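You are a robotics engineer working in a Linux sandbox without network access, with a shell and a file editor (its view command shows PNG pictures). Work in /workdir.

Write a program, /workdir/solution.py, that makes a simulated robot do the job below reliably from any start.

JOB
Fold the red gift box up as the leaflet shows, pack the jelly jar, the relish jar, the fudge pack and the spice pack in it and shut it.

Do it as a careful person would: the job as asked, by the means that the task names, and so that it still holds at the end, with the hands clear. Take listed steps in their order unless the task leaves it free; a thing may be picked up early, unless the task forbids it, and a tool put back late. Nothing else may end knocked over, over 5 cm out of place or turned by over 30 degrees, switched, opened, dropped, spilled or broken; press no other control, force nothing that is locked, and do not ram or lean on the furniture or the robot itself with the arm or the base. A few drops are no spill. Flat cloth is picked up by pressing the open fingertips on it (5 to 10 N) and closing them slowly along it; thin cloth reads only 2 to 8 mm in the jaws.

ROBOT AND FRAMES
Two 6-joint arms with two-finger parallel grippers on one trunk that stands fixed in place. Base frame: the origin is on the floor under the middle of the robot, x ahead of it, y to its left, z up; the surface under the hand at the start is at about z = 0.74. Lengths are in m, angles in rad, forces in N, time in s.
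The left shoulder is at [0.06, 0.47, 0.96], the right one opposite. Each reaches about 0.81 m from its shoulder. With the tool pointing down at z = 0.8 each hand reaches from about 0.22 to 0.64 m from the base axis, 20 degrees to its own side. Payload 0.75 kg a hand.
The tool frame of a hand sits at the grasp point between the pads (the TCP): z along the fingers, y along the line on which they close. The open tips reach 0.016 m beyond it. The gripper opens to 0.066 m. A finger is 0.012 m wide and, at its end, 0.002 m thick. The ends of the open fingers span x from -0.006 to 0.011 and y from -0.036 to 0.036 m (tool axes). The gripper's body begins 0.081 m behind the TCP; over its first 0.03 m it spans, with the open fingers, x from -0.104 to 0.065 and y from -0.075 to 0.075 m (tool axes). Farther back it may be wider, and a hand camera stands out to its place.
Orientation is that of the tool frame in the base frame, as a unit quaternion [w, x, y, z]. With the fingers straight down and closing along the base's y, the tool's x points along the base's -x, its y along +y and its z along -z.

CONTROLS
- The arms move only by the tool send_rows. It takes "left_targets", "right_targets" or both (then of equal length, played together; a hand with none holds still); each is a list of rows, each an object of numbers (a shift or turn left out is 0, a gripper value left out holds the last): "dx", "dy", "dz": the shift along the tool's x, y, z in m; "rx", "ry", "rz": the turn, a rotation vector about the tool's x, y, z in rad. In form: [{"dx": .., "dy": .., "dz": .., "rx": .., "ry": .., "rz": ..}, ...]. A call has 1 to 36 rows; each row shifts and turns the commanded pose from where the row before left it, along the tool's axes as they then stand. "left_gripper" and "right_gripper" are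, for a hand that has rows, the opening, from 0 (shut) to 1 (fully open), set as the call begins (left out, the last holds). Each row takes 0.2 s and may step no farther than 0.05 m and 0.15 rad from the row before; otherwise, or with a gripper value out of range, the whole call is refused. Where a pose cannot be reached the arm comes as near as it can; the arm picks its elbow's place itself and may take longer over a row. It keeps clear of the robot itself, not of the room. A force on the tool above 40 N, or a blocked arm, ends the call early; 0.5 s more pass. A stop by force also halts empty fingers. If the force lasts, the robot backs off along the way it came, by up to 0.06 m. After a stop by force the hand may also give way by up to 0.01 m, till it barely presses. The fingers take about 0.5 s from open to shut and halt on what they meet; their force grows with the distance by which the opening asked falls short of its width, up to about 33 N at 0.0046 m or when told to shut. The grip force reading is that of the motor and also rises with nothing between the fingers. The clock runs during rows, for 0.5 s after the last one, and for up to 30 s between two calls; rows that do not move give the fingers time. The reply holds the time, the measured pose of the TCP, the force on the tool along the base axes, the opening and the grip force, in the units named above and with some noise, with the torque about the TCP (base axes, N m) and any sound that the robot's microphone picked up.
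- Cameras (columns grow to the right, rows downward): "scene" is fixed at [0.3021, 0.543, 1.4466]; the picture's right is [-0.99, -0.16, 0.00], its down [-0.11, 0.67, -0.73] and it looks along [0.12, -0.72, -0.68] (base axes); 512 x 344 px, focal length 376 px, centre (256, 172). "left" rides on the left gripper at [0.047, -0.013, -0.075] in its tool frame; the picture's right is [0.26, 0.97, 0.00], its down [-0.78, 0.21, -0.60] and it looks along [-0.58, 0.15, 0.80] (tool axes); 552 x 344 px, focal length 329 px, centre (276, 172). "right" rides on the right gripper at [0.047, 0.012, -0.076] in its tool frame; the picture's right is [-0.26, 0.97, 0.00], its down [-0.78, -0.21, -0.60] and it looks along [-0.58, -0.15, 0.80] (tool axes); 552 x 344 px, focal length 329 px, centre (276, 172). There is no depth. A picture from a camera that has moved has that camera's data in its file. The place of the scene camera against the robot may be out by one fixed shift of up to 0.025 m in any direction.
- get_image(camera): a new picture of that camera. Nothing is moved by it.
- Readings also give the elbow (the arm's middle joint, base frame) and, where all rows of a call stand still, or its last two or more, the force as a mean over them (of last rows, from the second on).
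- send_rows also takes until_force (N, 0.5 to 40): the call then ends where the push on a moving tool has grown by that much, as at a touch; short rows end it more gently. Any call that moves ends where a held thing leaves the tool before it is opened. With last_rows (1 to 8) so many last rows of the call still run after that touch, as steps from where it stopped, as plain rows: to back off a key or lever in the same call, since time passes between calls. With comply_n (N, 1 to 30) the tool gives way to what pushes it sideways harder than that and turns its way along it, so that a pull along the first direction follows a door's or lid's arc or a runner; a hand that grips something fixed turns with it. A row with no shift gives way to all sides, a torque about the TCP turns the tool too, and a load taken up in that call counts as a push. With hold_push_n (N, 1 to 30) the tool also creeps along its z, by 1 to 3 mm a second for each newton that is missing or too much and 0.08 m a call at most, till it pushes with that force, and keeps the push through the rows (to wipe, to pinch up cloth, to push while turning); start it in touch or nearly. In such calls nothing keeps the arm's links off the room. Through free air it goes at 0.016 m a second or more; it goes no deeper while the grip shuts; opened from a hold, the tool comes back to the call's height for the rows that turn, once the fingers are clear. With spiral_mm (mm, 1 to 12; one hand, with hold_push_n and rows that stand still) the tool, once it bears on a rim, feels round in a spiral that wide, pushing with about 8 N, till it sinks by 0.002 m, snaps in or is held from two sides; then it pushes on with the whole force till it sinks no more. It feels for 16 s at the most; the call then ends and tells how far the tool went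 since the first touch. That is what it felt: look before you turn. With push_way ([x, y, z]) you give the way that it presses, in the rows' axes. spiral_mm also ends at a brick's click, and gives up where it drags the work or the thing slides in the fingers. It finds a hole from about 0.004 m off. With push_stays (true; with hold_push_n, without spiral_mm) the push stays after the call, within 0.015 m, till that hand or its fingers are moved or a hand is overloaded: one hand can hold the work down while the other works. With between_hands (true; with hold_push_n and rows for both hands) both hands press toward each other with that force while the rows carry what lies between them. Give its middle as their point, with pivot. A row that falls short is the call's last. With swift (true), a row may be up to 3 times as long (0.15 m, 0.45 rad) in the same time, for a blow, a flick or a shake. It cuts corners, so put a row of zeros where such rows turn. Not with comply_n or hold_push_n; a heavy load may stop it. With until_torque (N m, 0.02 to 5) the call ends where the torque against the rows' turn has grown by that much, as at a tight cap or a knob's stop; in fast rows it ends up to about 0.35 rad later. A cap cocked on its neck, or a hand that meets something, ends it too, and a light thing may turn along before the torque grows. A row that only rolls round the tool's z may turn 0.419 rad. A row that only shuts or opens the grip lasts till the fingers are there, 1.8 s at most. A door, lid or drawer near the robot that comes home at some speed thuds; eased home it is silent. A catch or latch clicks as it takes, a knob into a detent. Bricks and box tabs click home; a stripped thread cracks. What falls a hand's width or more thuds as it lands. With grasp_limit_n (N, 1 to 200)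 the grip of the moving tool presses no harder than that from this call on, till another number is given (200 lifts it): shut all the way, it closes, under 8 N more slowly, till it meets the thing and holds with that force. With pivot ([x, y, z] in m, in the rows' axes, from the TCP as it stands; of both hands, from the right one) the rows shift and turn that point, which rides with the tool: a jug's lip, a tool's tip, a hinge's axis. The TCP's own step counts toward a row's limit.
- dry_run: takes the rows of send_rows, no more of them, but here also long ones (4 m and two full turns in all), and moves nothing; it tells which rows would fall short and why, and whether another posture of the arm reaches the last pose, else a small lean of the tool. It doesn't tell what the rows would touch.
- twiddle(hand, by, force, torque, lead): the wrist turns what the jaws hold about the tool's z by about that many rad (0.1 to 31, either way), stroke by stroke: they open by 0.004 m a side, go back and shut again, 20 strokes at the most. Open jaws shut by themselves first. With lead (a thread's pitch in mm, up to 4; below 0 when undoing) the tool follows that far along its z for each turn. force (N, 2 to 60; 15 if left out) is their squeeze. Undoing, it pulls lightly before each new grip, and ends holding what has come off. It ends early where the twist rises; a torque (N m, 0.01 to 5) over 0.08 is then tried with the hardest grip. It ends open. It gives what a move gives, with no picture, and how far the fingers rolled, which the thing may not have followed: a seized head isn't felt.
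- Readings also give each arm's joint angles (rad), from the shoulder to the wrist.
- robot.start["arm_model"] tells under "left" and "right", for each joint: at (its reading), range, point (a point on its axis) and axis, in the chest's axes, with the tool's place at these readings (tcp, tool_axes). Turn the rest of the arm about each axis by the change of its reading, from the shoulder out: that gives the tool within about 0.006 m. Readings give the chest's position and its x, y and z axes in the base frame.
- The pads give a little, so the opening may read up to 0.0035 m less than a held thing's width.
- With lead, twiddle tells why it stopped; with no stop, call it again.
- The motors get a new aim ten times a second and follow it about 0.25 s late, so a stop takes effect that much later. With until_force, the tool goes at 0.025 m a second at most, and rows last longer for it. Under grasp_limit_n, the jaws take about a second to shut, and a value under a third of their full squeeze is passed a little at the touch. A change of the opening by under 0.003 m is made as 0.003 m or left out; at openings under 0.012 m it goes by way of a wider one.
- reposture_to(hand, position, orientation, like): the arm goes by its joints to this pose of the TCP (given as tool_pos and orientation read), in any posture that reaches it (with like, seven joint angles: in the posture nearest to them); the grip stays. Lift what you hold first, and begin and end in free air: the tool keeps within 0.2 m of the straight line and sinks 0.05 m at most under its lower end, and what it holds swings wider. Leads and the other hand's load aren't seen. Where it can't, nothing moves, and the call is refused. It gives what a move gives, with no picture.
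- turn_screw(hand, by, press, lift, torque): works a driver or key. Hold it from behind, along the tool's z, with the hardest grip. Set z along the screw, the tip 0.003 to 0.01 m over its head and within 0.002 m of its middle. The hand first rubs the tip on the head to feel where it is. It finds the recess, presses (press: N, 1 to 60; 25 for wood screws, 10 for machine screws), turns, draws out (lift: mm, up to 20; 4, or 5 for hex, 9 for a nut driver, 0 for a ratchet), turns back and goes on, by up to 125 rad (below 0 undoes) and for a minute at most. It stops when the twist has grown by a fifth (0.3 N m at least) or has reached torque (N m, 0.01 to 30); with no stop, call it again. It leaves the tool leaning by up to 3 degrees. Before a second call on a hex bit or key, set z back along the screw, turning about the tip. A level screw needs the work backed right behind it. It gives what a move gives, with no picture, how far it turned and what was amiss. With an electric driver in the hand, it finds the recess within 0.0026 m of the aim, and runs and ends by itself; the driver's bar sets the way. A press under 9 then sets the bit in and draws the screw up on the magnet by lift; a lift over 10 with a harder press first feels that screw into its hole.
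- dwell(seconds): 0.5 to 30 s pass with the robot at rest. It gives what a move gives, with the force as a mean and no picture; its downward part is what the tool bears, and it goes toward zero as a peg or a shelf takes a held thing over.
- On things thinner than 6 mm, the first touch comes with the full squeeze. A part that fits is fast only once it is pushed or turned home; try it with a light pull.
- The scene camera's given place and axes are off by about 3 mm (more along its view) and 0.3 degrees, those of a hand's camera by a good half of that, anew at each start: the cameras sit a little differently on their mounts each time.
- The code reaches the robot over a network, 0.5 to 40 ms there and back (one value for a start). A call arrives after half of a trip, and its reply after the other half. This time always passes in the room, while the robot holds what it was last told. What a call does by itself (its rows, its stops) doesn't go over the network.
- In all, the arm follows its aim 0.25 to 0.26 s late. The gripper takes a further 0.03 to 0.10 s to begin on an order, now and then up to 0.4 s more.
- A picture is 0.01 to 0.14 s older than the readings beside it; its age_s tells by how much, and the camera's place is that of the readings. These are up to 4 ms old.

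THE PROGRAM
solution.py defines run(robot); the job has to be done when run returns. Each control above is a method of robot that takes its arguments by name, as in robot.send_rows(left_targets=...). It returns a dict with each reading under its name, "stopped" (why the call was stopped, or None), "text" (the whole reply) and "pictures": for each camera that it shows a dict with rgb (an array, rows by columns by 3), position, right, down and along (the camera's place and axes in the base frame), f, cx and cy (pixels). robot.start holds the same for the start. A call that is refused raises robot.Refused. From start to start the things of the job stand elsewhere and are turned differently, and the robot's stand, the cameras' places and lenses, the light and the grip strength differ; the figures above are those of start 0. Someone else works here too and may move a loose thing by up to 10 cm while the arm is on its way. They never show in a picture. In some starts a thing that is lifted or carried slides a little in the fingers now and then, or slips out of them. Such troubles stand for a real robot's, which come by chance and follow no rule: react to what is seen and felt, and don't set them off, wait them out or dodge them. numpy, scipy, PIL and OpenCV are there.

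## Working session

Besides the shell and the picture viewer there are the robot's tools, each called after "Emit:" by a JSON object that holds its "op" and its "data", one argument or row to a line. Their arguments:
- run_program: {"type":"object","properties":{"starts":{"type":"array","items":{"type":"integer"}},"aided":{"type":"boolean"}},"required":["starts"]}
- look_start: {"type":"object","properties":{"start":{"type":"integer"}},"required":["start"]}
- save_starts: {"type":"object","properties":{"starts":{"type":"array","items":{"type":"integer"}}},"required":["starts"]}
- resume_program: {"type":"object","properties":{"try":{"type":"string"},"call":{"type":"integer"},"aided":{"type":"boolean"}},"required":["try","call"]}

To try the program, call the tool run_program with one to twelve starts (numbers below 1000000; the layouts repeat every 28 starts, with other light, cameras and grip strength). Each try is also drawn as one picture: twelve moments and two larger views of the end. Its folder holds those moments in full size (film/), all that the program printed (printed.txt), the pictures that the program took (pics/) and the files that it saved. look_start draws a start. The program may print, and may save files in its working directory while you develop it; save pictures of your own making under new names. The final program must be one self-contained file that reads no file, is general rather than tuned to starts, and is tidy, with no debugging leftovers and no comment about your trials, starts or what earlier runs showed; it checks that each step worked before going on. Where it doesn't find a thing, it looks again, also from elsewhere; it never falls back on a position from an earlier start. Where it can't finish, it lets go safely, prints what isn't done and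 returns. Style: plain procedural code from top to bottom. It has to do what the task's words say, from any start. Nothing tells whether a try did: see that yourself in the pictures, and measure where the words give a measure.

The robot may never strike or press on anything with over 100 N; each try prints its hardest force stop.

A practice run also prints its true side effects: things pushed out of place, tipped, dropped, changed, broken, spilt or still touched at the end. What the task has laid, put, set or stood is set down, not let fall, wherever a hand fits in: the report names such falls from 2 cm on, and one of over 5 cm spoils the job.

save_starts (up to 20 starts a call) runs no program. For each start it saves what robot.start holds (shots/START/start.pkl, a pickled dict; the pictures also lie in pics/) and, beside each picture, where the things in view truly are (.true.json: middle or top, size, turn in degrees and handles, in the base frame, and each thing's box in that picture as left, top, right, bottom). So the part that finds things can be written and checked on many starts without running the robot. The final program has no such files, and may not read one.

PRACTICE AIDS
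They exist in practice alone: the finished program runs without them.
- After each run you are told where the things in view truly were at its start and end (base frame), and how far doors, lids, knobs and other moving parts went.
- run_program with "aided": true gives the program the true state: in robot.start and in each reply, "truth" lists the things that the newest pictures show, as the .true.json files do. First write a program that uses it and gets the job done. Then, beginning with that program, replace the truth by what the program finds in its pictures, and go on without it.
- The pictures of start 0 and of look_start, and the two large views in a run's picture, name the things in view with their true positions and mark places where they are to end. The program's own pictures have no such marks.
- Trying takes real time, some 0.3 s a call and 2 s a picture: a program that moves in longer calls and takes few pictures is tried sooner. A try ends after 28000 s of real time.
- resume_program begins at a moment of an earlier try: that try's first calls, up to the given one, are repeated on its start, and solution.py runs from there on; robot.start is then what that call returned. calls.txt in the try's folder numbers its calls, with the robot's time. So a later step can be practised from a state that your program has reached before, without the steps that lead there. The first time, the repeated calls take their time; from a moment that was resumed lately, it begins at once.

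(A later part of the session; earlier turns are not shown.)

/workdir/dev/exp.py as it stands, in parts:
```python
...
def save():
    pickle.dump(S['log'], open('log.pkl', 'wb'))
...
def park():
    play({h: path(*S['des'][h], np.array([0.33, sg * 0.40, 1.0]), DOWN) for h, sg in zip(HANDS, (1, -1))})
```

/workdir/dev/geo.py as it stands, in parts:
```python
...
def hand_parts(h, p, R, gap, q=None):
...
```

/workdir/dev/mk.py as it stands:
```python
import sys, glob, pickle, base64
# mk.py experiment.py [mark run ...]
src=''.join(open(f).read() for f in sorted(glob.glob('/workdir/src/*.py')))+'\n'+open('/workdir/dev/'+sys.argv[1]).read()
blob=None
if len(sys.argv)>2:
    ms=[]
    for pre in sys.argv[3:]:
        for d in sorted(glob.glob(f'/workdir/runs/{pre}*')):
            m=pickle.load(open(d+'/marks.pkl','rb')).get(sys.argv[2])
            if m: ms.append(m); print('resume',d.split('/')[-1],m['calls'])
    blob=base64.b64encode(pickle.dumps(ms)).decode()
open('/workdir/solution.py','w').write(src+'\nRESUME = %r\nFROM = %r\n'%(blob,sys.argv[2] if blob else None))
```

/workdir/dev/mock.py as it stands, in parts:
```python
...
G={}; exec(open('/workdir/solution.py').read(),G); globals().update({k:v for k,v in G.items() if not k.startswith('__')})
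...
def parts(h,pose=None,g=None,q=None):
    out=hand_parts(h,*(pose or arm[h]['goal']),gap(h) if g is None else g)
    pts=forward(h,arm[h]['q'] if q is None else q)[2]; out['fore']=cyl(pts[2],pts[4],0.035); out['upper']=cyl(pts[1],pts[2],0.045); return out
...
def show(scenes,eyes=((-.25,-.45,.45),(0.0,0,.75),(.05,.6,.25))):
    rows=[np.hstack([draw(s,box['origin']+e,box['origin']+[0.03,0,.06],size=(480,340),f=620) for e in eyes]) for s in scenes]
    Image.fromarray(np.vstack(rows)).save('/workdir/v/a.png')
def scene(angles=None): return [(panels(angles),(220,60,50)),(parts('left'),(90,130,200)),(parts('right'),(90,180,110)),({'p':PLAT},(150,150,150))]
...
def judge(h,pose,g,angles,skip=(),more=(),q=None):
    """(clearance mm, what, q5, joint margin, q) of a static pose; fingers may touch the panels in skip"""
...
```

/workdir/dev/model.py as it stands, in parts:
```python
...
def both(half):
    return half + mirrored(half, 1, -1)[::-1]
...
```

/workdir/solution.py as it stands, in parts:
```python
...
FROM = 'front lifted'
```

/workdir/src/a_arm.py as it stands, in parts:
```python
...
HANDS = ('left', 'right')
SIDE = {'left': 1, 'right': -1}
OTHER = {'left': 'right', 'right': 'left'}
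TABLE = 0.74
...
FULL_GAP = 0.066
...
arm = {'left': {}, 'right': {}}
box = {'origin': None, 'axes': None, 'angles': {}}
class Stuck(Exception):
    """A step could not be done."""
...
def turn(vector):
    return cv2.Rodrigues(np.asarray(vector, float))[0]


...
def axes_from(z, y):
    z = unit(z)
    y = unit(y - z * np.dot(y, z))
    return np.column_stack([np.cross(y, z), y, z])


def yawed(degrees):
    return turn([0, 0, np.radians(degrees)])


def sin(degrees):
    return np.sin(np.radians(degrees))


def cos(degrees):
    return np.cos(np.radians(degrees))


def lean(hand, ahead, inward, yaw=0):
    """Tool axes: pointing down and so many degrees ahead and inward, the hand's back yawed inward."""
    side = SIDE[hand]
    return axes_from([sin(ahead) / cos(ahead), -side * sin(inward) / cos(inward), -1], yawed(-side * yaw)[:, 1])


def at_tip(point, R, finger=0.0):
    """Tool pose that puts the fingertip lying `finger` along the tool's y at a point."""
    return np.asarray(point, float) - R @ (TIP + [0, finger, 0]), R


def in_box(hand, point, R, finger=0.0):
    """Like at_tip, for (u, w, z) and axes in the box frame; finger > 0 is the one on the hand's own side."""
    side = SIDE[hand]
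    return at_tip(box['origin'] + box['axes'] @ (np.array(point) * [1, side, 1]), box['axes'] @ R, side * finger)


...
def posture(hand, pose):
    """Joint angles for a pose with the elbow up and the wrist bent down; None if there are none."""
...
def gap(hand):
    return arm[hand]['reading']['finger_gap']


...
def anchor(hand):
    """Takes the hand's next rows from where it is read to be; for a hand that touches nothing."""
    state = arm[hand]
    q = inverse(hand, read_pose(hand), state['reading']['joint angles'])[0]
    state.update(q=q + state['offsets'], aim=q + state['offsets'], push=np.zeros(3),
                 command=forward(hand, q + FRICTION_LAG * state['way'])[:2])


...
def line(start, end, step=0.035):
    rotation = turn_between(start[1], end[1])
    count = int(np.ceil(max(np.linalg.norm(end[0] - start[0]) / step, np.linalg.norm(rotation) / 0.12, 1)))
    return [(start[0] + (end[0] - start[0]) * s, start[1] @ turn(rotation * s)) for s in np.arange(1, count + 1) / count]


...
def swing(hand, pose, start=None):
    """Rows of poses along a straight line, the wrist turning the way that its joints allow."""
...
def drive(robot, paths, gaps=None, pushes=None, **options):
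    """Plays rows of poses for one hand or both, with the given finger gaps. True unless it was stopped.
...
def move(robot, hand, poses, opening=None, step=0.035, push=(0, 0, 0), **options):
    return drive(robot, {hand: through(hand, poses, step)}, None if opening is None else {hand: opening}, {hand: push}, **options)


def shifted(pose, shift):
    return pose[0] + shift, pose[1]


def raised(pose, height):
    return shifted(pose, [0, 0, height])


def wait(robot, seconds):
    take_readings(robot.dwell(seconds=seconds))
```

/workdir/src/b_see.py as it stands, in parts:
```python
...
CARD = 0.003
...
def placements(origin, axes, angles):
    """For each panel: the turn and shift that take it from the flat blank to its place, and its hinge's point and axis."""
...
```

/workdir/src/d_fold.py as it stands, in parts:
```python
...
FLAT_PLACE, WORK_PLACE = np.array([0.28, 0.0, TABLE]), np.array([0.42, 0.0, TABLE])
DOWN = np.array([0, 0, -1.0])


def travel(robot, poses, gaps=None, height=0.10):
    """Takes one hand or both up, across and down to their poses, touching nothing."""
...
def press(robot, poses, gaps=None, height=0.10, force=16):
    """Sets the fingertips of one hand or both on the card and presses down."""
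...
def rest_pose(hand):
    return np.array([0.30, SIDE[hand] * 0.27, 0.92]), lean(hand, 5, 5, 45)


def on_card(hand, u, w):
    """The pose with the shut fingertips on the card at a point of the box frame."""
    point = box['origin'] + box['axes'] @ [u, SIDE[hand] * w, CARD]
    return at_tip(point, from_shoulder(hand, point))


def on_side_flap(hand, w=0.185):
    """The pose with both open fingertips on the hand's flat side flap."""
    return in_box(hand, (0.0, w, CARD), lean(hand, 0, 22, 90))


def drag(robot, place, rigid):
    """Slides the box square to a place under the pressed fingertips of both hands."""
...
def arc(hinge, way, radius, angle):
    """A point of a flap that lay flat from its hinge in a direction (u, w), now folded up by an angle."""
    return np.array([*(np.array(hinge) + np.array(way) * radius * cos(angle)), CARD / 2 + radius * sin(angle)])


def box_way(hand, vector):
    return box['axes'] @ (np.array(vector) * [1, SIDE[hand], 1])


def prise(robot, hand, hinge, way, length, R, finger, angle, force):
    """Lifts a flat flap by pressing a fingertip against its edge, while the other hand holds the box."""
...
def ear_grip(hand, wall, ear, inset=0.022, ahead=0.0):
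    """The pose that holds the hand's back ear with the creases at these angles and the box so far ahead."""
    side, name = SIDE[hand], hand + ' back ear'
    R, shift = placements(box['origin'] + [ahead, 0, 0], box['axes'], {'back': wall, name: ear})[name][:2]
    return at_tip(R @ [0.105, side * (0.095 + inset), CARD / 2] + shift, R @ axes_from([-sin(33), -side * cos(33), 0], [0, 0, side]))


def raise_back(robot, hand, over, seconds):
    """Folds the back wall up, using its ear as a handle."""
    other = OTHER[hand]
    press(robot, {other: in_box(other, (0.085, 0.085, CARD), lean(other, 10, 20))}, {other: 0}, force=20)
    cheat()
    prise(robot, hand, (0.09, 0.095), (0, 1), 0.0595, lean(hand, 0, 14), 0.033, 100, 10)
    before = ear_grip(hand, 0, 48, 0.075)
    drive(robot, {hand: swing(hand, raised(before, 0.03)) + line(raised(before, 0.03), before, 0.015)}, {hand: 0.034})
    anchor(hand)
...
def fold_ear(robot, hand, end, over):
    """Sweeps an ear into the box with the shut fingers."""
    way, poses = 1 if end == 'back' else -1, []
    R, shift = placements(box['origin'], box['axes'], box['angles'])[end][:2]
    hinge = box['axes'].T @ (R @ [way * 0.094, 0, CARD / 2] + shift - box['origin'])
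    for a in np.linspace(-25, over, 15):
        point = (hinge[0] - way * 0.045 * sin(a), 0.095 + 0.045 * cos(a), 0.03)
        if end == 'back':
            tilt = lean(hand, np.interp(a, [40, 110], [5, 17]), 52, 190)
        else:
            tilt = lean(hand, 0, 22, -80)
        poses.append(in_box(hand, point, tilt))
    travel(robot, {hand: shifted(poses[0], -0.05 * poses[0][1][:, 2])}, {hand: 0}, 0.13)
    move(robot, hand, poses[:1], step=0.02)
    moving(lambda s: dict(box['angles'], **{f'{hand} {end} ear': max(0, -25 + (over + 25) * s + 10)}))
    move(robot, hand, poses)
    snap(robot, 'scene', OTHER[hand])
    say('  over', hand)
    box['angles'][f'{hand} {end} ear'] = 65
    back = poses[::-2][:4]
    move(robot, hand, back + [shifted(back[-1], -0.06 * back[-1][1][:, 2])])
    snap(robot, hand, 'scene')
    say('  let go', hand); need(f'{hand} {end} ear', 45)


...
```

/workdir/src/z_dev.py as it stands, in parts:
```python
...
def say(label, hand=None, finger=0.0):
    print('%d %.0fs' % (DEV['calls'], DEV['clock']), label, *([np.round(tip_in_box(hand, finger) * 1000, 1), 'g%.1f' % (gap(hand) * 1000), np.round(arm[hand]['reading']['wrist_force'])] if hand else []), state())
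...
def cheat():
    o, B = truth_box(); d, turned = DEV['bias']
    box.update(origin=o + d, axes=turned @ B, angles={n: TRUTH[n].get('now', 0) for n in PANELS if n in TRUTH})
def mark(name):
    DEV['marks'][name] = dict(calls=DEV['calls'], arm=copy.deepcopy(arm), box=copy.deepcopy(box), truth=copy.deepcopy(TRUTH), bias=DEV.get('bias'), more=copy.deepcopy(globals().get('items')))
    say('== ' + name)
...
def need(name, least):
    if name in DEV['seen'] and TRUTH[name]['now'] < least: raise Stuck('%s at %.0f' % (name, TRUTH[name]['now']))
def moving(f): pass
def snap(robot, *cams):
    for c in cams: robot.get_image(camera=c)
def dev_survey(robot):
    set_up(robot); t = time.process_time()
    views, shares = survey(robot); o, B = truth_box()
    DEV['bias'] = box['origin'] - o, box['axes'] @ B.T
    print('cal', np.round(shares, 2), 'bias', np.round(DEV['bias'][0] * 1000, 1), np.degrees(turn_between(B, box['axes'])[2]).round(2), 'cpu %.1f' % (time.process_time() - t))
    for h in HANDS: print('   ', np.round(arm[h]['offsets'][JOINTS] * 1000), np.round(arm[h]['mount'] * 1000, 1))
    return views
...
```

Emit:
{"op": "resume_program", "data": {
  "try": "024_start3",
  "call": 78,
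  "aided": true
}}

```text
start 3: the program ran to its end; ended at 537 s after 52 calls; force stops 0; side effects: gift box left inner is still touched; picture: runs/030_start3/film.png
truly, at the start (base frame, m): red gift box middle [0.305, -0.045, 0.741], turned -96.0 degrees; jelly jar middle [0.422, 0.243, 0.76], turned 3.0 degrees; red gift box inside top [0.309, -0.046, 0.743], turned -96.0 degrees; relish jar middle [0.455, -0.271, 0.76], turned 12.0 degrees; fudge pack middle [0.574, 0.194, 0.75], turned 5.0 degrees; spice pack middle [0.546, -0.253, 0.75], turned -39.0 degrees; red gift box right outer wall middle [0.291, -0.176, 0.741], turned to 0.0 degrees (shut 90.0, open 0.0); red gift box right back ear middle [0.386, -0.179, 0.741], turned to 0.0 degrees (shut 90.0, open 0.0); red gift box right wall top middle [0.287, -0.211, 0.741], turned to 0.0 degrees (shut 90.0, open 0.0); red gift box back wall middle [0.401, -0.056, 0.741], turned to -0.0 degrees (shut 90.0, open 0.0); red gift box right inner wall middle [0.283, -0.246, 0.741], turned to 0.0 degrees (shut 90.0, open 0.0); red gift box left wall top middle [0.323, 0.121, 0.741], turned to 0.0 degrees (shut 90.0, open 0.0); red gift box left inner wall middle [0.327, 0.156, 0.741], turned to 0.0 degrees (shut 90.0, open 0.0); red gift box left outer wall middle [0.319, 0.085, 0.741], turned to 0.0 degrees (shut 90.0, open 0.0); red gift box right front ear middle [0.197, -0.158, 0.741], turned to -0.0 degrees (shut 90.0, open 0.0); red gift box front wall middle [0.209, -0.035, 0.741], turned to 0.0 degrees (shut 90.0, open 0.0)
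truly, at the end (base frame, m): red gift box middle [0.428, 0.003, 0.742], turned -87.0 degrees; jelly jar middle [0.488, 0.25, 0.762], turned -150.0 degrees; red gift box inside top [0.432, 0.003, 0.743], turned -87.0 degrees; relish jar middle [0.455, -0.271, 0.76], turned 12.0 degrees; spice pack middle [0.546, -0.253, 0.75], turned -39.0 degrees; red gift box left wall top middle [0.42, 0.17, 0.741], turned to -0.8 degrees (shut 90.0, open 0.0); red gift box left inner wall middle [0.418, 0.205, 0.741], turned to 0.9 degrees (shut 90.0, open 0.0); red gift box left outer wall middle [0.422, 0.134, 0.741], turned to -0.0 degrees (shut 90.0, open 0.0); red gift box front wall middle [0.361, 0.0, 0.774], turned to 84.0 degrees (shut 90.0, open 0.0); red gift box left back ear middle [0.492, 0.13, 0.772], turned to 5.3 degrees (shut 90.0, open 0.0); red gift box right front ear middle [0.366, -0.124, 0.773], turned to -0.8 degrees (shut 90.0, open 0.0); red gift box right outer wall middle [0.434, -0.128, 0.742], turned to 0.0 degrees (shut 90.0, open 0.0); red gift box left lid wing middle [0.523, 0.119, 0.865], turned to 0.1 degrees (shut 90.0, open 0.0); red gift box back wall middle [0.501, 0.007, 0.773], turned to 73.5 degrees (shut 90.0, open 0.0); red gift box right wall top middle [0.436, -0.164, 0.742], turned to -0.1 degrees (shut 90.0, open 0.0); red gift box right back ear middle [0.507, -0.117, 0.771], turned to -0.9 degrees (shut 90.0, open 0.0)
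truly, parts that move: red gift box right outer wall turns from 90 (shut) to 0 (open) degrees: 0 at the start, 0 to 0.1 on the way, 0 at the end; red gift box right back ear turns from 90 (shut) to 0 (open) degrees: 0 at the start, -1.3 to 0 on the way, -0.9 at the end; red gift box right wall top turns from 90 (shut) to 0 (open) degrees: 0 at the start, -0.3 to 0 on the way, -0.1 at the end; red gift box back wall turns from 90 (shut) to 0 (open) degrees: -0 at the start, -0 to 74.5 on the way, 73.5 at the end; red gift box right inner wall turns from 90 (shut) to 0 (open) degrees: 0 at the start, 0 to 0.4 on the way, 0.1 at the end; red gift box left wall top turns from 90 (shut) to 0 (open) degrees: 0 at the start, -0.9 to 0 on the way, -0.8 at the end; red gift box left inner wall turns from 90 (shut) to 0 (open) degrees: 0 at the start, 0 to 1 on the way, 0.9 at the end; red gift box left outer wall turns from 90 (shut) to 0 (open) degrees: 0 at the start, 0 to 0.3 on the way, -0 at the end
86 169s held 0 [-23.9  -8.4  33.9] g45.0 [-15. -21.  12.] front=139 back=74 lfe=-4 lbe=6 rfe=-3 | 427 3 741 y2 t0
    0 71.2 True 73.7 True
    4 71.2 True 73.7 True
    20 71.2 True 73.6 True
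96 218s held 20 [-21.6 -11.3  33.3] g44.3 [-4. -3.  7.] front=141 back=74 lfe=-10 lbe=6 rfe=-10 | 427 3 741 y2 t0
    0 84.1 True 73.6 True
    4 84.1 True 73.6 True
    20 84.0 True 73.6 True
    40 84.0 True 73.6 True
    60 84.0 True 73.6 True
115 410s held 120 [-20.5 -10.8  33.1] g44.3 [-3. -2.  6.] front=142 back=74 lfe=-11 lbe=5 rfe=-11 | 428 3 741 y3 t0
    0 84.1 True 73.5 True
    4 84.1 True 73.5 True
    20 84.1 True 73.5 True
    40 84.0 True 73.5 True
    60 84.0 True 73.5 True
    90 84.0 True 73.5 True
    120 84.0 True 73.5 True
```

```bash
cd /workdir; python3 - <<'E'
s=open('src/d_fold.py').read()
i=s.index("def raise_back(")
s=s[:i]+'''def raise_back(robot, hand):
    """Folds the back wall up, using its ear as a handle."""
    other = OTHER[hand]
    press(robot, {other: in_box(other, (0.085, 0.085, CARD), lean(other, 10, 20))}, {other: 0}, force=20)
    cheat()
    prise(robot, hand, (0.09, 0.095), (0, 1), 0.0595, lean(hand, 0, 14), 0.033, 100, 10)
    before = ear_grip(hand, 0, 48, 0.075)
    drive(robot, {hand: swing(hand, raised(before, 0.03)) + line(raised(before, 0.03), before, 0.015)}, {hand: 0.034})
    anchor(hand)
    snap(robot, hand)
    cheat()
    say('  before', hand)
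    move(robot, hand, [ear_grip(hand, 0, 48, 0.035)], step=0.012)
    move(robot, hand, [ear_grip(hand, 0, 48, 0.03), ear_grip(hand, 0, 48)], 0.016, step=0.005)
    move(robot, hand, [arm[hand]['goal']] * 3, 0)
    say('  pinched', hand)
    travel(robot, {other: rest_pose(other)})
    walls, ears, aheads, over = [0, 30, 60, 90, 120, 150], [48, 43, 28, 6, -16, -33], [0, 0, 0.01, 0.04, 0.08, 0.08], 146
    moving(lambda s: {'back': over * s})
    move(robot, hand, [raised(ear_grip(hand, t, np.interp(t, walls, ears), ahead=np.interp(t, walls, aheads)), 0.002) for t in np.linspace(0, over, 26)[1:]])
    box['origin'] = box['origin'] + [0.08, 0, 0]
    wait(robot, SETTING)
    snap(robot, 'scene')
    say('  held', hand)
    moving(lambda s: {'back': over + (88 - over) * s})
    move(robot, hand, [raised(ear_grip(hand, t, np.interp(t, walls, ears)), 0.002) for t in np.linspace(over, 88, 10)[1:]])
    box['angles'] = {'back': 80}
    grip = arm[hand]['goal']
    move(robot, hand, [grip, grip, shifted(grip, -0.06 * grip[1][:, 2])], 0.04)
    snap(robot, 'scene')
    say('  let go', hand)


def raise_front(robot, hand):
    """Lifts the front wall's edge off the table."""
    other = OTHER[hand]
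    press(robot, {other: in_box(other, (-0.005, 0.025, CARD), lean(other, 5, 40, 200))}, {other: 0}, height=0.13, force=20)
    snap(robot, other); cheat()
    R = yawed(-5 * SIDE[hand]) @ lean(hand, 14, 0, -90)
    prise(robot, hand, (-0.064, 0.02), (-1, 0), 0.065, R, 0.033, 32, 11)
    snap(robot, hand); cheat(); say('  lifted')
    prise(robot, hand, (-0.064, 0.03), (-1, 0), 0.065, R, 0.033, 55, 9)
    box['angles']['front'] = 26
    snap(robot, hand); cheat(); say('  lifted')
    need('front', 12)


def bend_front(robot, hand):
    """Bends the lifted front wall past upright, so that it springs back to upright."""
    other, over = OTHER[hand], 146
    press(robot, {other: on_side_flap(other)}, {other: FULL_GAP}, height=0.12, force=19)
    poses, angles = [], np.r_[4, 4, np.linspace(10, over, 20)]
    for a, radius in zip(angles, np.r_[0.074, 0.064, np.interp(angles[2:], [10, 90], [0.058, 0.053])]):
        s = np.clip((a - 40) / 100, 0, 1)
        point = arc((-0.064, 0.03 - 0.035 * s), (-1, 0), radius, a)
        poses.append(in_box(hand, point, lean(hand, 14 + 10 * s, 0, -83 + 12 * s), 0.022))
    move(robot, hand, poses[:1], 0.044, step=0.012)
    moving(lambda s: dict(box['angles'], front=max(26, 15 + (over - 15) * s)))
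    move(robot, hand, poses)
    wait(robot, SETTING)
    snap(robot, hand)
    say('  over', hand, 0.022)
    box['angles']['front'] = 84
    move(robot, hand, poses[:10:-2] + [raised(poses[10], 0.04)])
    anchor(hand)
    snap(robot, hand)
    say('  let go', hand); need('front', 65)


def front_grip(hand, angle):
    R, shift = placements(box['origin'], box['axes'], {'front': angle})['front'][:2]
    return at_tip(R @ [-0.102, SIDE[hand] * 0.047, CARD / 2] + shift, R @ axes_from([cos(30), -SIDE[hand] * sin(30), 0], [0, 0, -SIDE[hand]]))


def hold_front(robot, hand):
    """Pinches the front wall from above and presses it down, which holds the box for the other hand."""
    grip = front_grip(hand, 85)
    travel(robot, {hand: shifted(grip, -0.05 * grip[1][:, 2])}, {hand: 0.04}, 0.13)
    move(robot, hand, [grip], step=0.015)
    move(robot, hand, [grip] * 3, 0)
    move(robot, hand, [grip] * 3, push=DOWN * 10)
    say('  holds', hand)


def back_grip(hand, angle, out=0.0):
    R, shift = placements(box['origin'], box['axes'], {'back': angle})['back'][:2]
    grip = at_tip(R @ [0.141, SIDE[hand] * 0.068, CARD / 2] + shift, R @ axes_from([-sin(18), -SIDE[hand] * cos(18), 0], [0, 0, SIDE[hand]]))
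    return shifted(grip, -out * grip[1][:, 2])


def hold_back(robot, hand):
    """Pinches the lid's lower corner from the side, presses it down and sets the back wall upright."""
    angle = box['angles']['back']
    travel(robot, {hand: back_grip(hand, angle, 0.10)}, {hand: 0.05}, 0.13)
    move(robot, hand, [back_grip(hand, angle)], step=0.015)
    move(robot, hand, [back_grip(hand, angle)] * 3, 0)
    say('  pinched', hand)
    move(robot, hand, [back_grip(hand, angle)] * 2 + [back_grip(hand, a) for a in np.linspace(angle, 90, 4)], push=DOWN * 9)
    box['angles']['back'] = 90
    snap(robot, 'scene')
    say('  holds', hand)


def let_go(robot, hand, distance=0.06):
    pose = arm[hand]['goal']
    move(robot, hand, [pose] * 2)
    move(robot, hand, [pose, pose, shifted(pose, -distance * pose[1][:, 2])], 0.04)
    anchor(hand)


def fold_ear(robot, hand, end):
    """Sweeps an ear into the box with the shut fingers."""
    way, poses, over = 1 if end == 'back' else -1, [], 143
    R, shift = placements(box['origin'], box['axes'], box['angles'])[end][:2]
    hinge = box['axes'].T @ (R @ [way * 0.086, 0, CARD / 2] + shift - box['origin'])
    for a in np.linspace(-25, over, 17):
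        point = (hinge[0] - way * 0.047 * sin(a), 0.095 + 0.047 * cos(a), 0.022)
        if end == 'back':
            tilt = lean(hand, np.interp(a, [40, 110, 150], [5, 17, 22]), 50, 190)
        else:
            tilt = lean(hand, 0, 22, -80)
        poses.append(in_box(hand, point, tilt))
    travel(robot, {hand: shifted(poses[0], -0.05 * poses[0][1][:, 2])}, {hand: 0}, 0.13)
    move(robot, hand, poses[:1], step=0.02)
    moving(lambda s: dict(box['angles'], **{f'{hand} {end} ear': max(0, -25 + (over + 25) * s + 10)}))
    move(robot, hand, poses)
    wait(robot, SETTING)
    snap(robot, 'scene', OTHER[hand])
    say('  over', hand)
    box['angles'][f'{hand} {end} ear'] = 86
    back = poses[::-2][:4]
    move(robot, hand, back + [shifted(back[-1], -0.06 * back[-1][1][:, 2])])
    snap(robot, hand, 'scene')
    say('  let go', hand); need(f'{hand} {end} ear', 45)


def astride(hand, w, z, tilt, opening=FULL_GAP):
    """The pose with the fingers closing across the side wall and the outer fingertip at (w, z)."""
    ahead = np.interp(tilt, [30, 50], [14, 4])
    return in_box(hand, (-0.026, w, z), turn([0, np.radians(-ahead), 0]) @ lean(hand, 0, tilt), opening / 2)


def lift_side(robot, hand):
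    prise(robot, hand, (-0.04, 0.1667), (0, 1), 0.0668, lean(hand, 0, 14), 0.033, 60, 9)
    snap(robot, hand, 'scene')
    say('  lifted', hand); need(hand + ' inner', 4)


def raise_outer(robot, hand):
    """Slides the lower finger under the lifted flap and pushes the outer wall upright."""
    def under(radius, angle, tilt):
        return astride(hand, 0.0998 + radius * cos(angle), radius * sin(angle), tilt)
    travel(robot, {hand: astride(hand, 0.262, 0.006, 55)}, {hand: FULL_GAP}, 0.06)
    move(robot, hand, [astride(hand, 0.21, 0.005, 55), under(0.085, 4, 55)], step=0.012)
    move(robot, hand, [under(*point) for point in ((0.07, 11, 55), (0.056, 26, 55), (0.052, 45, 48), (0.05, 68, 38), (0.048, 87, 30))],
         step=0.01, push=box_way(hand, [0, -2, 0]))
    wait(robot, SETTING / 2)
    snap(robot, 'scene'); say('  up', hand, 0.033)
    move(robot, hand, [under(0.05, 68, 38), under(0.055, 38, 52), astride(hand, 0.20, 0.022, 55), astride(hand, 0.245, 0.022, 55)], step=0.015)
    anchor(hand)
    snap(robot, 'scene', hand); say('  away', hand, 0.033)


def curl(robot, hand):
    """Folds the inner wall over with the upper finger while the lower one takes the outer wall, and pinches both."""
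    def over(outer, inner, radius, tilt, opening):
        top = outer + 0.3 * (inner - outer)
        w = 0.0983 + 0.0649 * cos(outer) + 0.0068 * cos(top) + radius * cos(inner) + CARD / 2 * sin(inner)
        z = CARD / 2 + 0.0649 * sin(outer) + 0.0068 * sin(top) + radius * sin(inner) - CARD / 2 * cos(inner)
        return astride(hand, w + opening * cos(tilt), z - opening * sin(tilt), tilt, opening)
    move(robot, hand, [over(22, 34, 0.075, 46, FULL_GAP)], FULL_GAP, 0.015)
    for stage in ([(26, 38, 0.056, 46), (42, 58, 0.056, 45), (60, 80, 0.057, 42), (72, 98, 0.057, 38)], [(80, 122, 0.057, 35), (85, 145, 0.056, 35)], [(87, 165, 0.053, 32), (88, 182, 0.05, 30)]):
        move(robot, hand, [over(*point, FULL_GAP) for point in stage], step=0.008, push=box_way(hand, [0, -1, 0]))
        snap(robot, 'scene'); say('  over', hand, -0.033)
    for inner, tilt, opening in ((202, 20, 0.053), (225, 8, 0.039), (248, 0, 0.024)):
        move(robot, hand, [over(88, inner, 0.049, tilt, opening)], opening, step=0.008, push=box_way(hand, [0, -1, 0]))
        snap(robot, 'scene')
        say('  down %d' % inner, hand, -opening / 2)
        if arm[hand]['reading']['wrist_force'][2] > 22:
            raise Stuck('blocked')
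    move(robot, hand, [astride(hand, 0.0998, 0.021, 0, 0.009)] * 3, 0)
    snap(robot, 'scene', hand, OTHER[hand])
    say('  pinched', hand)
    box['angles'].update({hand + name: 90 for name in (' outer', ' top', ' inner', ' front ear', ' back ear')})
'''
s=s.replace("DOWN = np.array([0, 0, -1.0])","DOWN = np.array([0, 0, -1.0])\nSETTING = 12")
open('src/d_fold.py','w').write(s)
E
cat > dev/e14.py <<'E'
def home(robot, hand, height=0.14): travel(robot, {hand: rest_pose(hand)}, height=height)
def look(robot): snap(robot, 'scene'); cheat()
def s_survey(robot): dev_survey(robot); snap(robot, 'scene')
def s_parked(robot): park(robot)
def s_back(robot):
    look(robot); press(robot, {h: on_card(h, 0.11, 0.095) for h in HANDS}, dict.fromkeys(HANDS, 0), force=14); cheat(); drag(robot, FLAT_PLACE, False); look(robot)
    raise_back(robot, 'left')
def s_work(robot):
    cheat(); press(robot, {h: on_side_flap(h) for h in HANDS}, dict.fromkeys(HANDS, FULL_GAP), force=14); cheat(); drag(robot, WORK_PLACE, True); look(robot)
def s_front(robot): raise_front(robot, 'right'); bend_front(robot, 'right'); cheat()
def s_lears(robot):
    hold_front(robot, 'right'); home(robot, 'left', 0.1); look(robot)
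    for end in ('back', 'front'): fold_ear(robot, 'left', end); cheat()
def s_rears(robot):
    let_go(robot, 'right'); home(robot, 'right'); look(robot); hold_front(robot, 'left'); look(robot)
    for end in ('back', 'front'): fold_ear(robot, 'right', end); cheat()
def s_router(robot): lift_side(robot, 'right'); cheat(); raise_outer(robot, 'right'); cheat()
def s_held(robot): let_go(robot, 'left'); home(robot, 'left'); look(robot); hold_back(robot, 'left'); cheat()
def s_right(robot): curl(robot, 'right')
STAGES = [n[2:] for n in list(globals()) if n.startswith('s_')]
def experiment(robot, first=None):
    for name in STAGES[STAGES.index(FROM or first) + 1 if FROM or first else 0:]:
        globals()['s_' + name](robot); mark(name)
        if name == globals().get('UNTIL'): break
E
python3 dev/mk.py e14.py
cat > /tmp/t.py <<'E'
exec(open('/workdir/dev/mock.py').read())
FOOT=[]; fd=fake_drive
def rec(robot,paths,gaps=None,pushes=None,**o):
    for h,ps in paths.items():
        for pose in ps:
            for k,v in hand_parts(h,*pose,(gaps or {}).get(h,gap(h))).items():
                pts=np.array([a+(b-a)*t for a in v for b in v[::2] for t in (0,.25,.5,.75)]); FOOT.append(pts[pts[:,2]<TABLE+0.052])
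    return fd(robot,paths,gaps,pushes,**o)
G['drive']=rec
box.update(origin=np.array([0.30,0,TABLE]),angles={})
for h in HANDS: arm[h]['goal']=rest_pose(h); arm[h]['q']=posture(h,arm[h]['goal'])
G['experiment'](robot,'parked')
P=np.vstack(FOOT); im=np.full((700,1000,3),255,np.uint8)
for zmax,col in ((0.052,(255,200,120)),(0.03,(200,60,60))):
    Q=P[P[:,2]<TABLE+zmax]
    for x,y in np.unique(np.int32(np.c_[500-Q[:,1]*1000,750-Q[:,0]*1000])//3*3,axis=0): cv2.circle(im,(int(x),int(y)),2,col,-1)
for k in range(0,1000,100): cv2.line(im,(k,0),(k,700),(0,0,0)); cv2.putText(im,str(500-k),(k+2,12),0,.4,(0,0,0))
for k in range(50,700,100): cv2.line(im,(0,k),(1000,k),(0,0,0)); cv2.putText(im,str(750-k),(2,k-2),0,.4,(0,0,0))
Image.fromarray(im).save('/workdir/v/a.png')
E
python3 /tmp/t.py
```

```text
5s     dragged
5s     dragged
18s   butt
22s   up
   ? 29 rows left lim6/ 7@25
30s   before
   ? 4 rows left lim6/ 11@1
   ? 3 rows left lim6/ 10@0
   ? 3 rows left lim6/ 10@0
33s   pinched
   ? 36 rows left block/table 7@23
57s   held
   ? 18 rows left block/table 7@13
62s   let go
62s back
   ? 5 rows left block/left wing 2@4; right block/right wing 2@4
73s     dragged
73s     dragged
   ? 5 rows left block/left wing 2@0; right block/right wing 2@0
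74s work
   ? 5 rows hands rail/rail 14@2
96s   butt
   ? 6 rows hands rail/rail 14@0
98s   up
99s   lifted
103s   butt
106s   up
107s   lifted
137s   over
139s   let go
139s front
146s   holds
   ? 17 rows left cam/left wing 0@16; left block/left front ear 0@16
174s   over
   ? 6 rows left cam/left wing 0@0; left block/left front ear 0@0
175s   let go
197s   over
199s   let go
199s lears
213s   holds
   ? 17 rows right cam/right wing 0@16; right block/right front ear 0@16
237s   over
   ? 6 rows right cam/right wing 0@0; right block/right front ear 0@0
239s   let go
260s   over
262s   let go
262s rears
268s   butt
271s   up
273s   lifted
287s   up
290s   away
290s router
   ? 7 rows left block/table 1@6; left cam/left wing 0@6; left block/left inner 3@6; left rail/left wing 4@6
   ? 3 rows left block/table 1@0; left rail/left wing 4@0; left cam/left wing 0@0; left block/left inner 3@0
306s   pinched
   ? 6 rows left block/table 1@0; left rail/left wing 4@0; left cam/left wing 0@0; left block/left inner 2@5
308s   holds
308s held
313s   over
315s   over
317s   over
   ? 2 rows right block/right wing 5@1
318s   down 202
   ? 2 rows right block/lid 6@1; right block/right wing 5@0
318s   down 225
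   ? 2 rows right block/lid 6@0; right block/right wing 5@0
319s   down 248
   ? 3 rows right block/lid 6@0; right block/right wing 6@0
320s   pinched
320s right
```

```bash
cd /workdir; sed -i 's/-SIDE\[hand\] \* cos(18), 0\], \[0, 0, SIDE\[hand\]\]/-SIDE[hand] * cos(18), 0], [0, 0, -SIDE[hand]]/' src/d_fold.py; python3 dev/mk.py e14.py
cat > /tmp/t3.py <<'E'
exec(open('/workdir/dev/mock.py').read())
box.update(origin=np.array([0.42,0,TABLE]),angles={'back':80,'front':85})
hp=front_grip('right',85); H=parts('right',hp,0.002,posture('right',hp))
res=[]
for z in (0.022,0.03):
  for ahead in (10,20,30,40):
    for inward in (0,15,30,45,55):
      for yaw in (-135,-90,-45,0,45,90,135,170,190):
        out=[]
        for a in (143,90,20):
            pt=(0.064+z*0.176-0.047*sin(a),0.095+0.047*cos(a),z)
            r=judge('left',in_box('left',pt,lean('left',ahead,inward,yaw)),0,{'back':80,'front':85,'left back ear':a+12},('left back ear','floor','left outer'),[H])
            if r is None or r[0][0]<3: break
            out.append(r)
        if len(out)==3: res.append((min(o[0][0] for o in out),z,ahead,inward,yaw,[o[0] for o in out],[o[1] for o in out],min(o[2] for o in out)))
for r in sorted(res,reverse=True)[:24]: print(r)
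E
time python3 /tmp/t3.py | sed 's/np.float64//g'
```

```text
(21, 0.03, 30, 15, 170, [(21, 'block', 'front'), (25, 'f-', 'left front ear'), (29, 'block', 'left front ear')], [(0.41), (0.32), (0.24)], (0.51))
(21, 0.03, 30, 0, 190, [(22, 'f+', 'back'), (21, 'rail', 'front'), (23, 'cam', 'left wing')], [(0.75), (0.66), (0.57)], (0.42))
(21, 0.03, 30, 0, 170, [(22, 'f+', 'back'), (24, 'f-', 'left front ear'), (21, 'block', 'front')], [(0.76), (0.66), (0.57)], (0.42))
(18, 0.03, 30, 15, 190, [(18, 'block', 'left front ear'), (23, 'f+', 'front'), (26, 'cam', 'left wing')], [(0.41), (0.32), (0.24)], (0.51))
(15, 0.03, 20, 15, 170, [(15, 'cam', 'left wing'), (30, '', ''), (26, 'f+', 'left wing')], [(0.52), (0.42), (0.39)], (0.49))
(15, 0.022, 30, 0, 170, [(20, 'block', 'front'), (19, 'f-', 'left front ear'), (15, 'block', 'front')], [(0.74), (0.65), (0.56)], (0.4))
(15, 0.022, 20, 15, 170, [(15, 'cam', 'left wing'), (30, '', ''), (27, 'f+', 'left wing')], [(0.5), (0.4), (0.37)], (0.48))
(14, 0.022, 30, 15, 170, [(14, 'block', 'front'), (20, 'f-', 'left front ear'), (23, 'block', 'left front ear')], [(0.39), (0.31), (0.23)], (0.49))
(13, 0.03, 10, 55, 170, [(13, 'rail', 'left inner'), (13, 'rail', 'left inner'), (16, 'rail', 'table')], [(0.69), (0.73), (0.8)], (0.42))
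(13, 0.022, 30, 0, 190, [(20, 'block', 'front'), (13, 'rail', 'front'), (18, 'block', 'left front ear')], [(0.74), (0.64), (0.56)], (0.41))
(12, 0.022, 30, 15, 190, [(12, 'block', 'left front ear'), (17, 'f+', 'front'), (26, 'cam', 'left wing')], [(0.39), (0.31), (0.23)], (0.49))
(11, 0.03, 30, 15, -135, [(11, 'rail', 'front'), (16, 'rail', 'front'), (16, 'rail', 'left front ear')], [(0.4), (0.31), (0.24)], (0.51))
(10, 0.03, 30, 15, 45, [(11, 'cam', 'front'), (10, 'cam', 'left front ear'), (19, 'block', 'left wing')], [(0.42), (0.33), (0.26)], (0.5))
(10, 0.03, 30, 0, 0, [(12, 'block', 'lid'), (12, 'cam', 'front'), (10, 'block', 'left wing')], [(0.76), (0.67), (0.58)], (0.41))
(10, 0.03, 20, 55, 170, [(10, 'rail', 'left inner'), (10, 'rail', 'left inner'), (13, 'rail', 'table')], [(0.61), (0.67), (0.73)], (0.45))
(10, 0.03, 20, 15, 190, [(11, 'cam', 'left wing'), (29, 'cam', 'left wing'), (10, 'cam', 'left wing')], [(0.52), (0.41), (0.39)], (0.44))
(10, 0.022, 20, 45, -135, [(10, 'rail', 'left wing'), (16, 'block', 'left inner'), (16, 'block', 'table')], [(0.41), (0.46), (0.53)], (0.48))
(10, 0.022, 20, 15, 190, [(11, 'cam', 'left wing'), (29, 'cam', 'left wing'), (10, 'cam', 'left wing')], [(0.5), (0.39), (0.36)], (0.45))
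(9, 0.03, 40, 15, 170, [(9, 'block', 'front'), (12, 'f-', 'left front ear'), (14, 'block', 'left front ear')], [(0.44), (0.4), (0.32)], (0.49))
(9, 0.03, 30, 55, 45, [(9, 'rail', 'left front ear'), (16, 'rail', 'left front ear'), (25, 'cam', 'left inner')], [(0.55), (0.63), (0.68)], (0.47))
(9, 0.03, 30, 0, -45, [(9, 'rail', 'front'), (17, 'rail', 'left front ear'), (14, 'rail', 'left wing')], [(0.76), (0.66), (0.57)], (0.42))
(9, 0.03, 20, 0, 170, [(18, 'cam', 'lid'), (30, '', ''), (9, 'cam', 'left wing')], [(0.88), (0.76), (0.69)], (0.39))
(9, 0.022, 20, 0, 170, [(18, 'cam', 'lid'), (30, '', ''), (9, 'cam', 'left wing')], [(0.86), (0.74), (0.67)], (0.37))
(8, 0.03, 40, 0, 170, [(14, 'block', 'front'), (11, 'f-', 'left front ear'), (8, 'block', 'left front ear')], [(0.72), (0.65), (0.56)], (0.42))
real	0m5.426s
user	0m5.547s
sys	0m0.038s
```

```bash
cd /workdir; python3 - <<'E'
s=open('src/d_fold.py').read()
s=s.replace("tilt = lean(hand, np.interp(a, [40, 110, 150], [5, 17, 22]), 50, 190)","tilt = lean(hand, np.interp(a, [20, 140], [3, 26]), np.interp(a, [0, 90, 140], [42, 20, 12]), 170)")
open('src/d_fold.py','w').write(s)
E
python3 dev/mk.py e14.py; python3 /tmp/t.py | sed -n '/139s front/,$p' | grep -A1 '?'
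```

```text
Traceback (most recent call last):
  File "/tmp/t.py", line 12, in <module>
    G['experiment'](robot,'parked')
    ~~~~~~~~~~~~~~~^^^^^^^^^^^^^^^^
  File "<string>", line 902, in experiment
  File "<string>", line 892, in s_lears
  File "<string>", line 746, in fold_ear
  File "<string>", line 523, in travel
  File "<string>", line 188, in swing
Stuck: the left hand cannot reach [0.5  0.18 0.87]
```

View /workdir/v/a.png

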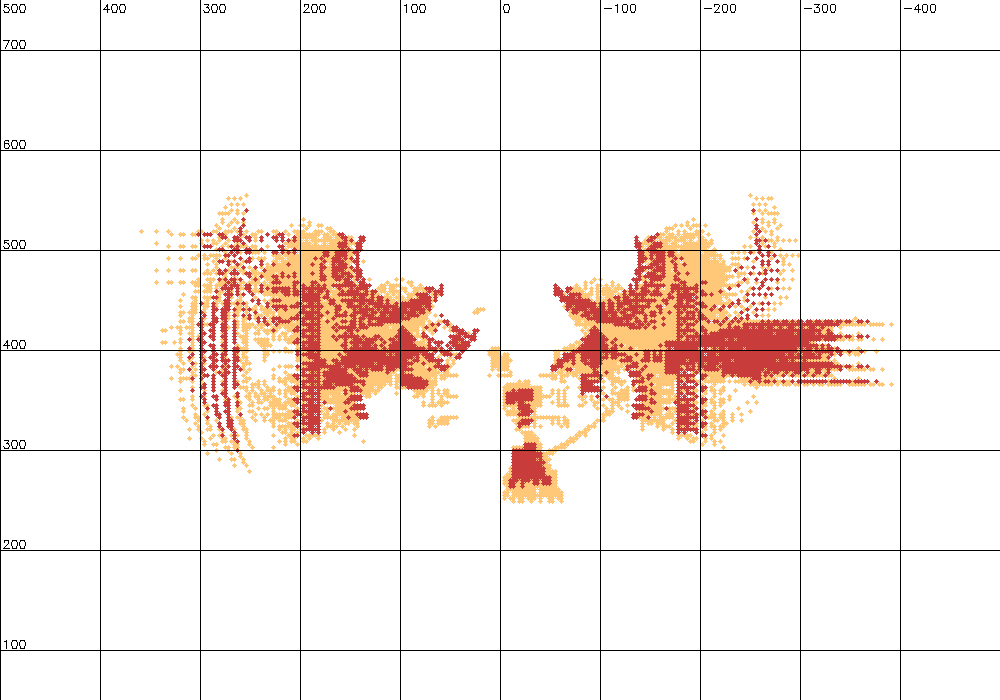

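```bash
cd /workdir; cat > /tmp/t3.py <<'E'
exec(open('/workdir/dev/mock.py').read())
box.update(origin=np.array([0.42,0,TABLE]),angles={'back':80,'front':85})
hp=front_grip('right',85); H=parts('right',hp,0.002,posture('right',hp))
for y0,y1 in ((150,150),(150,170),(160,160),(195,185),(200,200),(190,180)):
  for i0 in (42,):
    out=[]
    for a in (-25,0,30,60,90,120,143):
        z=0.022; pt=(0.064+z*0.176-0.047*sin(a),0.095+0.047*cos(a),z)
        R=lean('left', np.interp(a, [20, 140], [3, 26]), np.interp(a, [0, 90, 140], [i0, 20, 12]), np.interp(a,[0,120],[y0,y1]))
        r=judge('left',in_box('left',pt,R),0,{'back':80,'front':85,'left back ear':max(0,a+12)},('left back ear','floor','left outer'),[H])
        out.append('None' if r is None else '%d %s/%s q5 %.2f q6 %.2f'%(*r[0],r[1],r[3][6]))
    print(y0,y1,i0,' | '.join(out))
E
python3 /tmp/t3.py
```

```text
150 150 42 7 rail/left wing q5 0.76 q6 -2.86 | 2 rail/left wing q5 0.73 q6 -2.93 | 0 rail/left wing q5 0.60 q6 -2.81 | 14 rail/left wing q5 0.43 q6 -2.56 | 27 rail/left front ear q5 0.37 q6 -2.00 | 11 rail/left front ear q5 0.42 q6 -1.58 | 11 rail/left front ear q5 0.50 q6 -1.42
150 170 42 7 rail/left wing q5 0.76 q6 -2.86 | 2 rail/left wing q5 0.73 q6 -2.93 | 0 rail/left wing q5 0.60 q6 -2.91 | 26 rail/left wing q5 0.43 q6 -2.76 | 26 cam/left wing q5 0.37 q6 -2.29 | 30 / q5 0.42 q6 -1.94 | 21 block/front q5 0.49 q6 -1.76
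160 160 42 None | None | 0 rail/left wing q5 0.60 q6 -3.02 | 26 rail/left wing q5 0.43 q6 -2.76 | 28 cam/left wing q5 0.37 q6 -2.19 | 21 rail/left front ear q5 0.42 q6 -1.76 | 22 f+/back q5 0.50 q6 -1.59
195 185 42 4 rail/left wing q5 0.76 q6 2.40 | 22 rail/left wing q5 0.72 q6 2.33 | 27 f-/left top q5 0.60 q6 2.57 | 14 cam/left wing q5 0.42 q6 2.93 | 22 cam/left wing q5 0.37 q6 -2.70 | 28 cam/left wing q5 0.42 q6 -2.19 | 20 block/front q5 0.49 q6 -2.00
200 200 42 10 rail/left wing q5 0.76 q6 2.29 | 22 f-/left top q5 0.72 q6 2.22 | 25 cam/left wing q5 0.60 q6 2.42 | 13 cam/left wing q5 0.42 q6 2.74 | 21 cam/left wing q5 0.36 q6 -2.91 | 27 cam/left wing q5 0.41 q6 -2.43 | 18 block/left front ear q5 0.49 q6 -2.24
190 180 42 0 rail/left wing q5 0.76 q6 2.51 | 16 rail/left wing q5 0.72 q6 2.44 | 28 f-/left top q5 0.60 q6 2.68 | 17 cam/left wing q5 0.42 q6 3.02 | 24 cam/left wing q5 0.37 q6 -2.61 | 29 cam/left wing q5 0.42 q6 -2.11 | 20 block/front q5 0.49 q6 -1.92
```

```bash
cd /workdir; cat > /tmp/t3.py <<'E'
exec(open('/workdir/dev/mock.py').read())
box.update(origin=np.array([0.42,0,TABLE]),angles={'back':80,'front':85})
hp=front_grip('right',85); H=parts('right',hp,0.002,posture('right',hp))
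for y0,y1,i0,i1,a1,z in ((190,172,50,53,12,.027),(190,175,50,52,12,.027),(190,165,50,52,14,.027),(190,180,50,53,8,.027),(190,160,50,54,14,.025)):
    out=[]
    for a in (-25,0,30,60,90,120,143):
        pt=(0.064+z*0.176-0.047*sin(a),0.095+0.047*cos(a),z)
        R=lean('left', np.interp(a, [40, 110], [5, a1]), np.interp(a, [0, 120], [i0, i1]), np.interp(a,[30,120],[y0,y1]))
        r=judge('left',in_box('left',pt,R),0,{'back':80,'front':85,'left back ear':max(0,a+12)},('left back ear','floor','left outer'),[H])
        out.append('None' if r is None else '%d %s/%s %.1f'%(*r[0],r[3][6]))
    print(y0,y1,i0,i1,a1,' | '.join(out))
E
python3 /tmp/t3.py
```

```text
190 172 50 53 12 13 rail/left wing 2.2 | 20 rail/table 2.1 | 19 rail/table 2.1 | 16 rail/left inner 2.1 | 14 rail/left inner 2.2 | 15 rail/left inner 2.3 | 13 cam/left wing 2.4
190 175 50 52 12 13 rail/left wing 2.2 | 20 rail/table 2.1 | 19 rail/table 2.1 | 17 rail/left inner 2.1 | 15 rail/left inner 2.1 | 15 rail/left inner 2.3 | 7 cam/left wing 2.4
190 165 50 52 14 13 rail/left wing 2.2 | 20 rail/table 2.1 | 19 rail/table 2.1 | 17 rail/left inner 2.2 | 17 rail/left inner 2.3 | 16 rail/left inner 2.5 | 16 rail/left inner 2.6
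190 180 50 53 8 13 rail/left wing 2.2 | 20 rail/table 2.1 | 19 rail/table 2.1 | 16 rail/left inner 2.1 | 13 rail/left inner 2.1 | 12 rail/left inner 2.2 | 4 cam/left wing 2.3
190 160 50 54 14 13 rail/left wing 2.2 | 18 rail/table 2.1 | 16 rail/table 2.0 | 14 rail/left inner 2.2 | 13 rail/left inner 2.3 | 8 rail/left inner 2.6 | 5 rail/left wing 2.7
```

```bash
cd /workdir; python3 - <<'E'
s=open('src/d_fold.py').read()
s=s.replace("tilt = lean(hand, np.interp(a, [20, 140], [3, 26]), np.interp(a, [0, 90, 140], [42, 20, 12]), 170)","tilt = lean(hand, np.interp(a, [40, 110], [5, 14]), 51, np.interp(a, [30, 120], [190, 165]))")
s=s.replace("0.095 + 0.047 * cos(a), 0.022)","0.095 + 0.047 * cos(a), 0.027)").replace("way * 0.086","way * 0.09")
open('src/d_fold.py','w').write(s)
E
python3 dev/mk.py e14.py; python3 /tmp/t.py | sed -n '/s front/,$p' | grep -A1 '?'
cat > /tmp/top.py <<'E'
import pickle,sys,numpy as np,cv2
from PIL import Image
ims=[]
for st in eval(sys.argv[1]):
    p=pickle.load(open(f'/workdir/shots/{st}/start.pkl','rb'))['pictures']['scene']
    X,Y=np.meshgrid(np.arange(1.0,0.1,-0.003),np.arange(0.6,-0.55,-0.003),indexing='ij')
    d=np.stack([X,Y,X*0+.74],-1)-p['position']; z=d@p['along']
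    im=cv2.remap(p['rgb'],np.float32(d@p['right']/z*p['f']+p['cx']),np.float32(d@p['down']/z*p['f']+p['cy']),cv2.INTER_LINEAR)
    im=np.uint8(255*(im/255.)**.7)
    for x in (0.4,0.6,0.8):
        for y in (-.4,-.2,0,.2,.4): cv2.drawMarker(im,(int((.6-y)/.003),int((1-x)/.003)),(0,255,255),cv2.MARKER_CROSS,6)
    cv2.putText(im,str(st),(3,14),0,.5,(255,255,0)); ims.append(im)
Image.fromarray(np.vstack([np.hstack(ims[i:i+4]) for i in range(0,len(ims),4)])).save('/workdir/v/a.png')
E
python3 /tmp/top.py "[0,1,3,4,5,7,8,10,12,19,24,27]"
```

```text
   ? 7 rows left rail/left wing 2@6
   ? 3 rows left rail/left wing 2@0
306s   pinched
   ? 6 rows left rail/left wing 2@0
308s   holds
--
   ? 2 rows right block/right wing 5@1
318s   down 202
   ? 2 rows right block/lid 6@1; right block/right wing 5@0
319s   down 225
   ? 2 rows right block/lid 6@0; right block/right wing 5@0
320s   down 248
   ? 3 rows right block/lid 6@0; right block/right wing 6@0
321s   pinched
```

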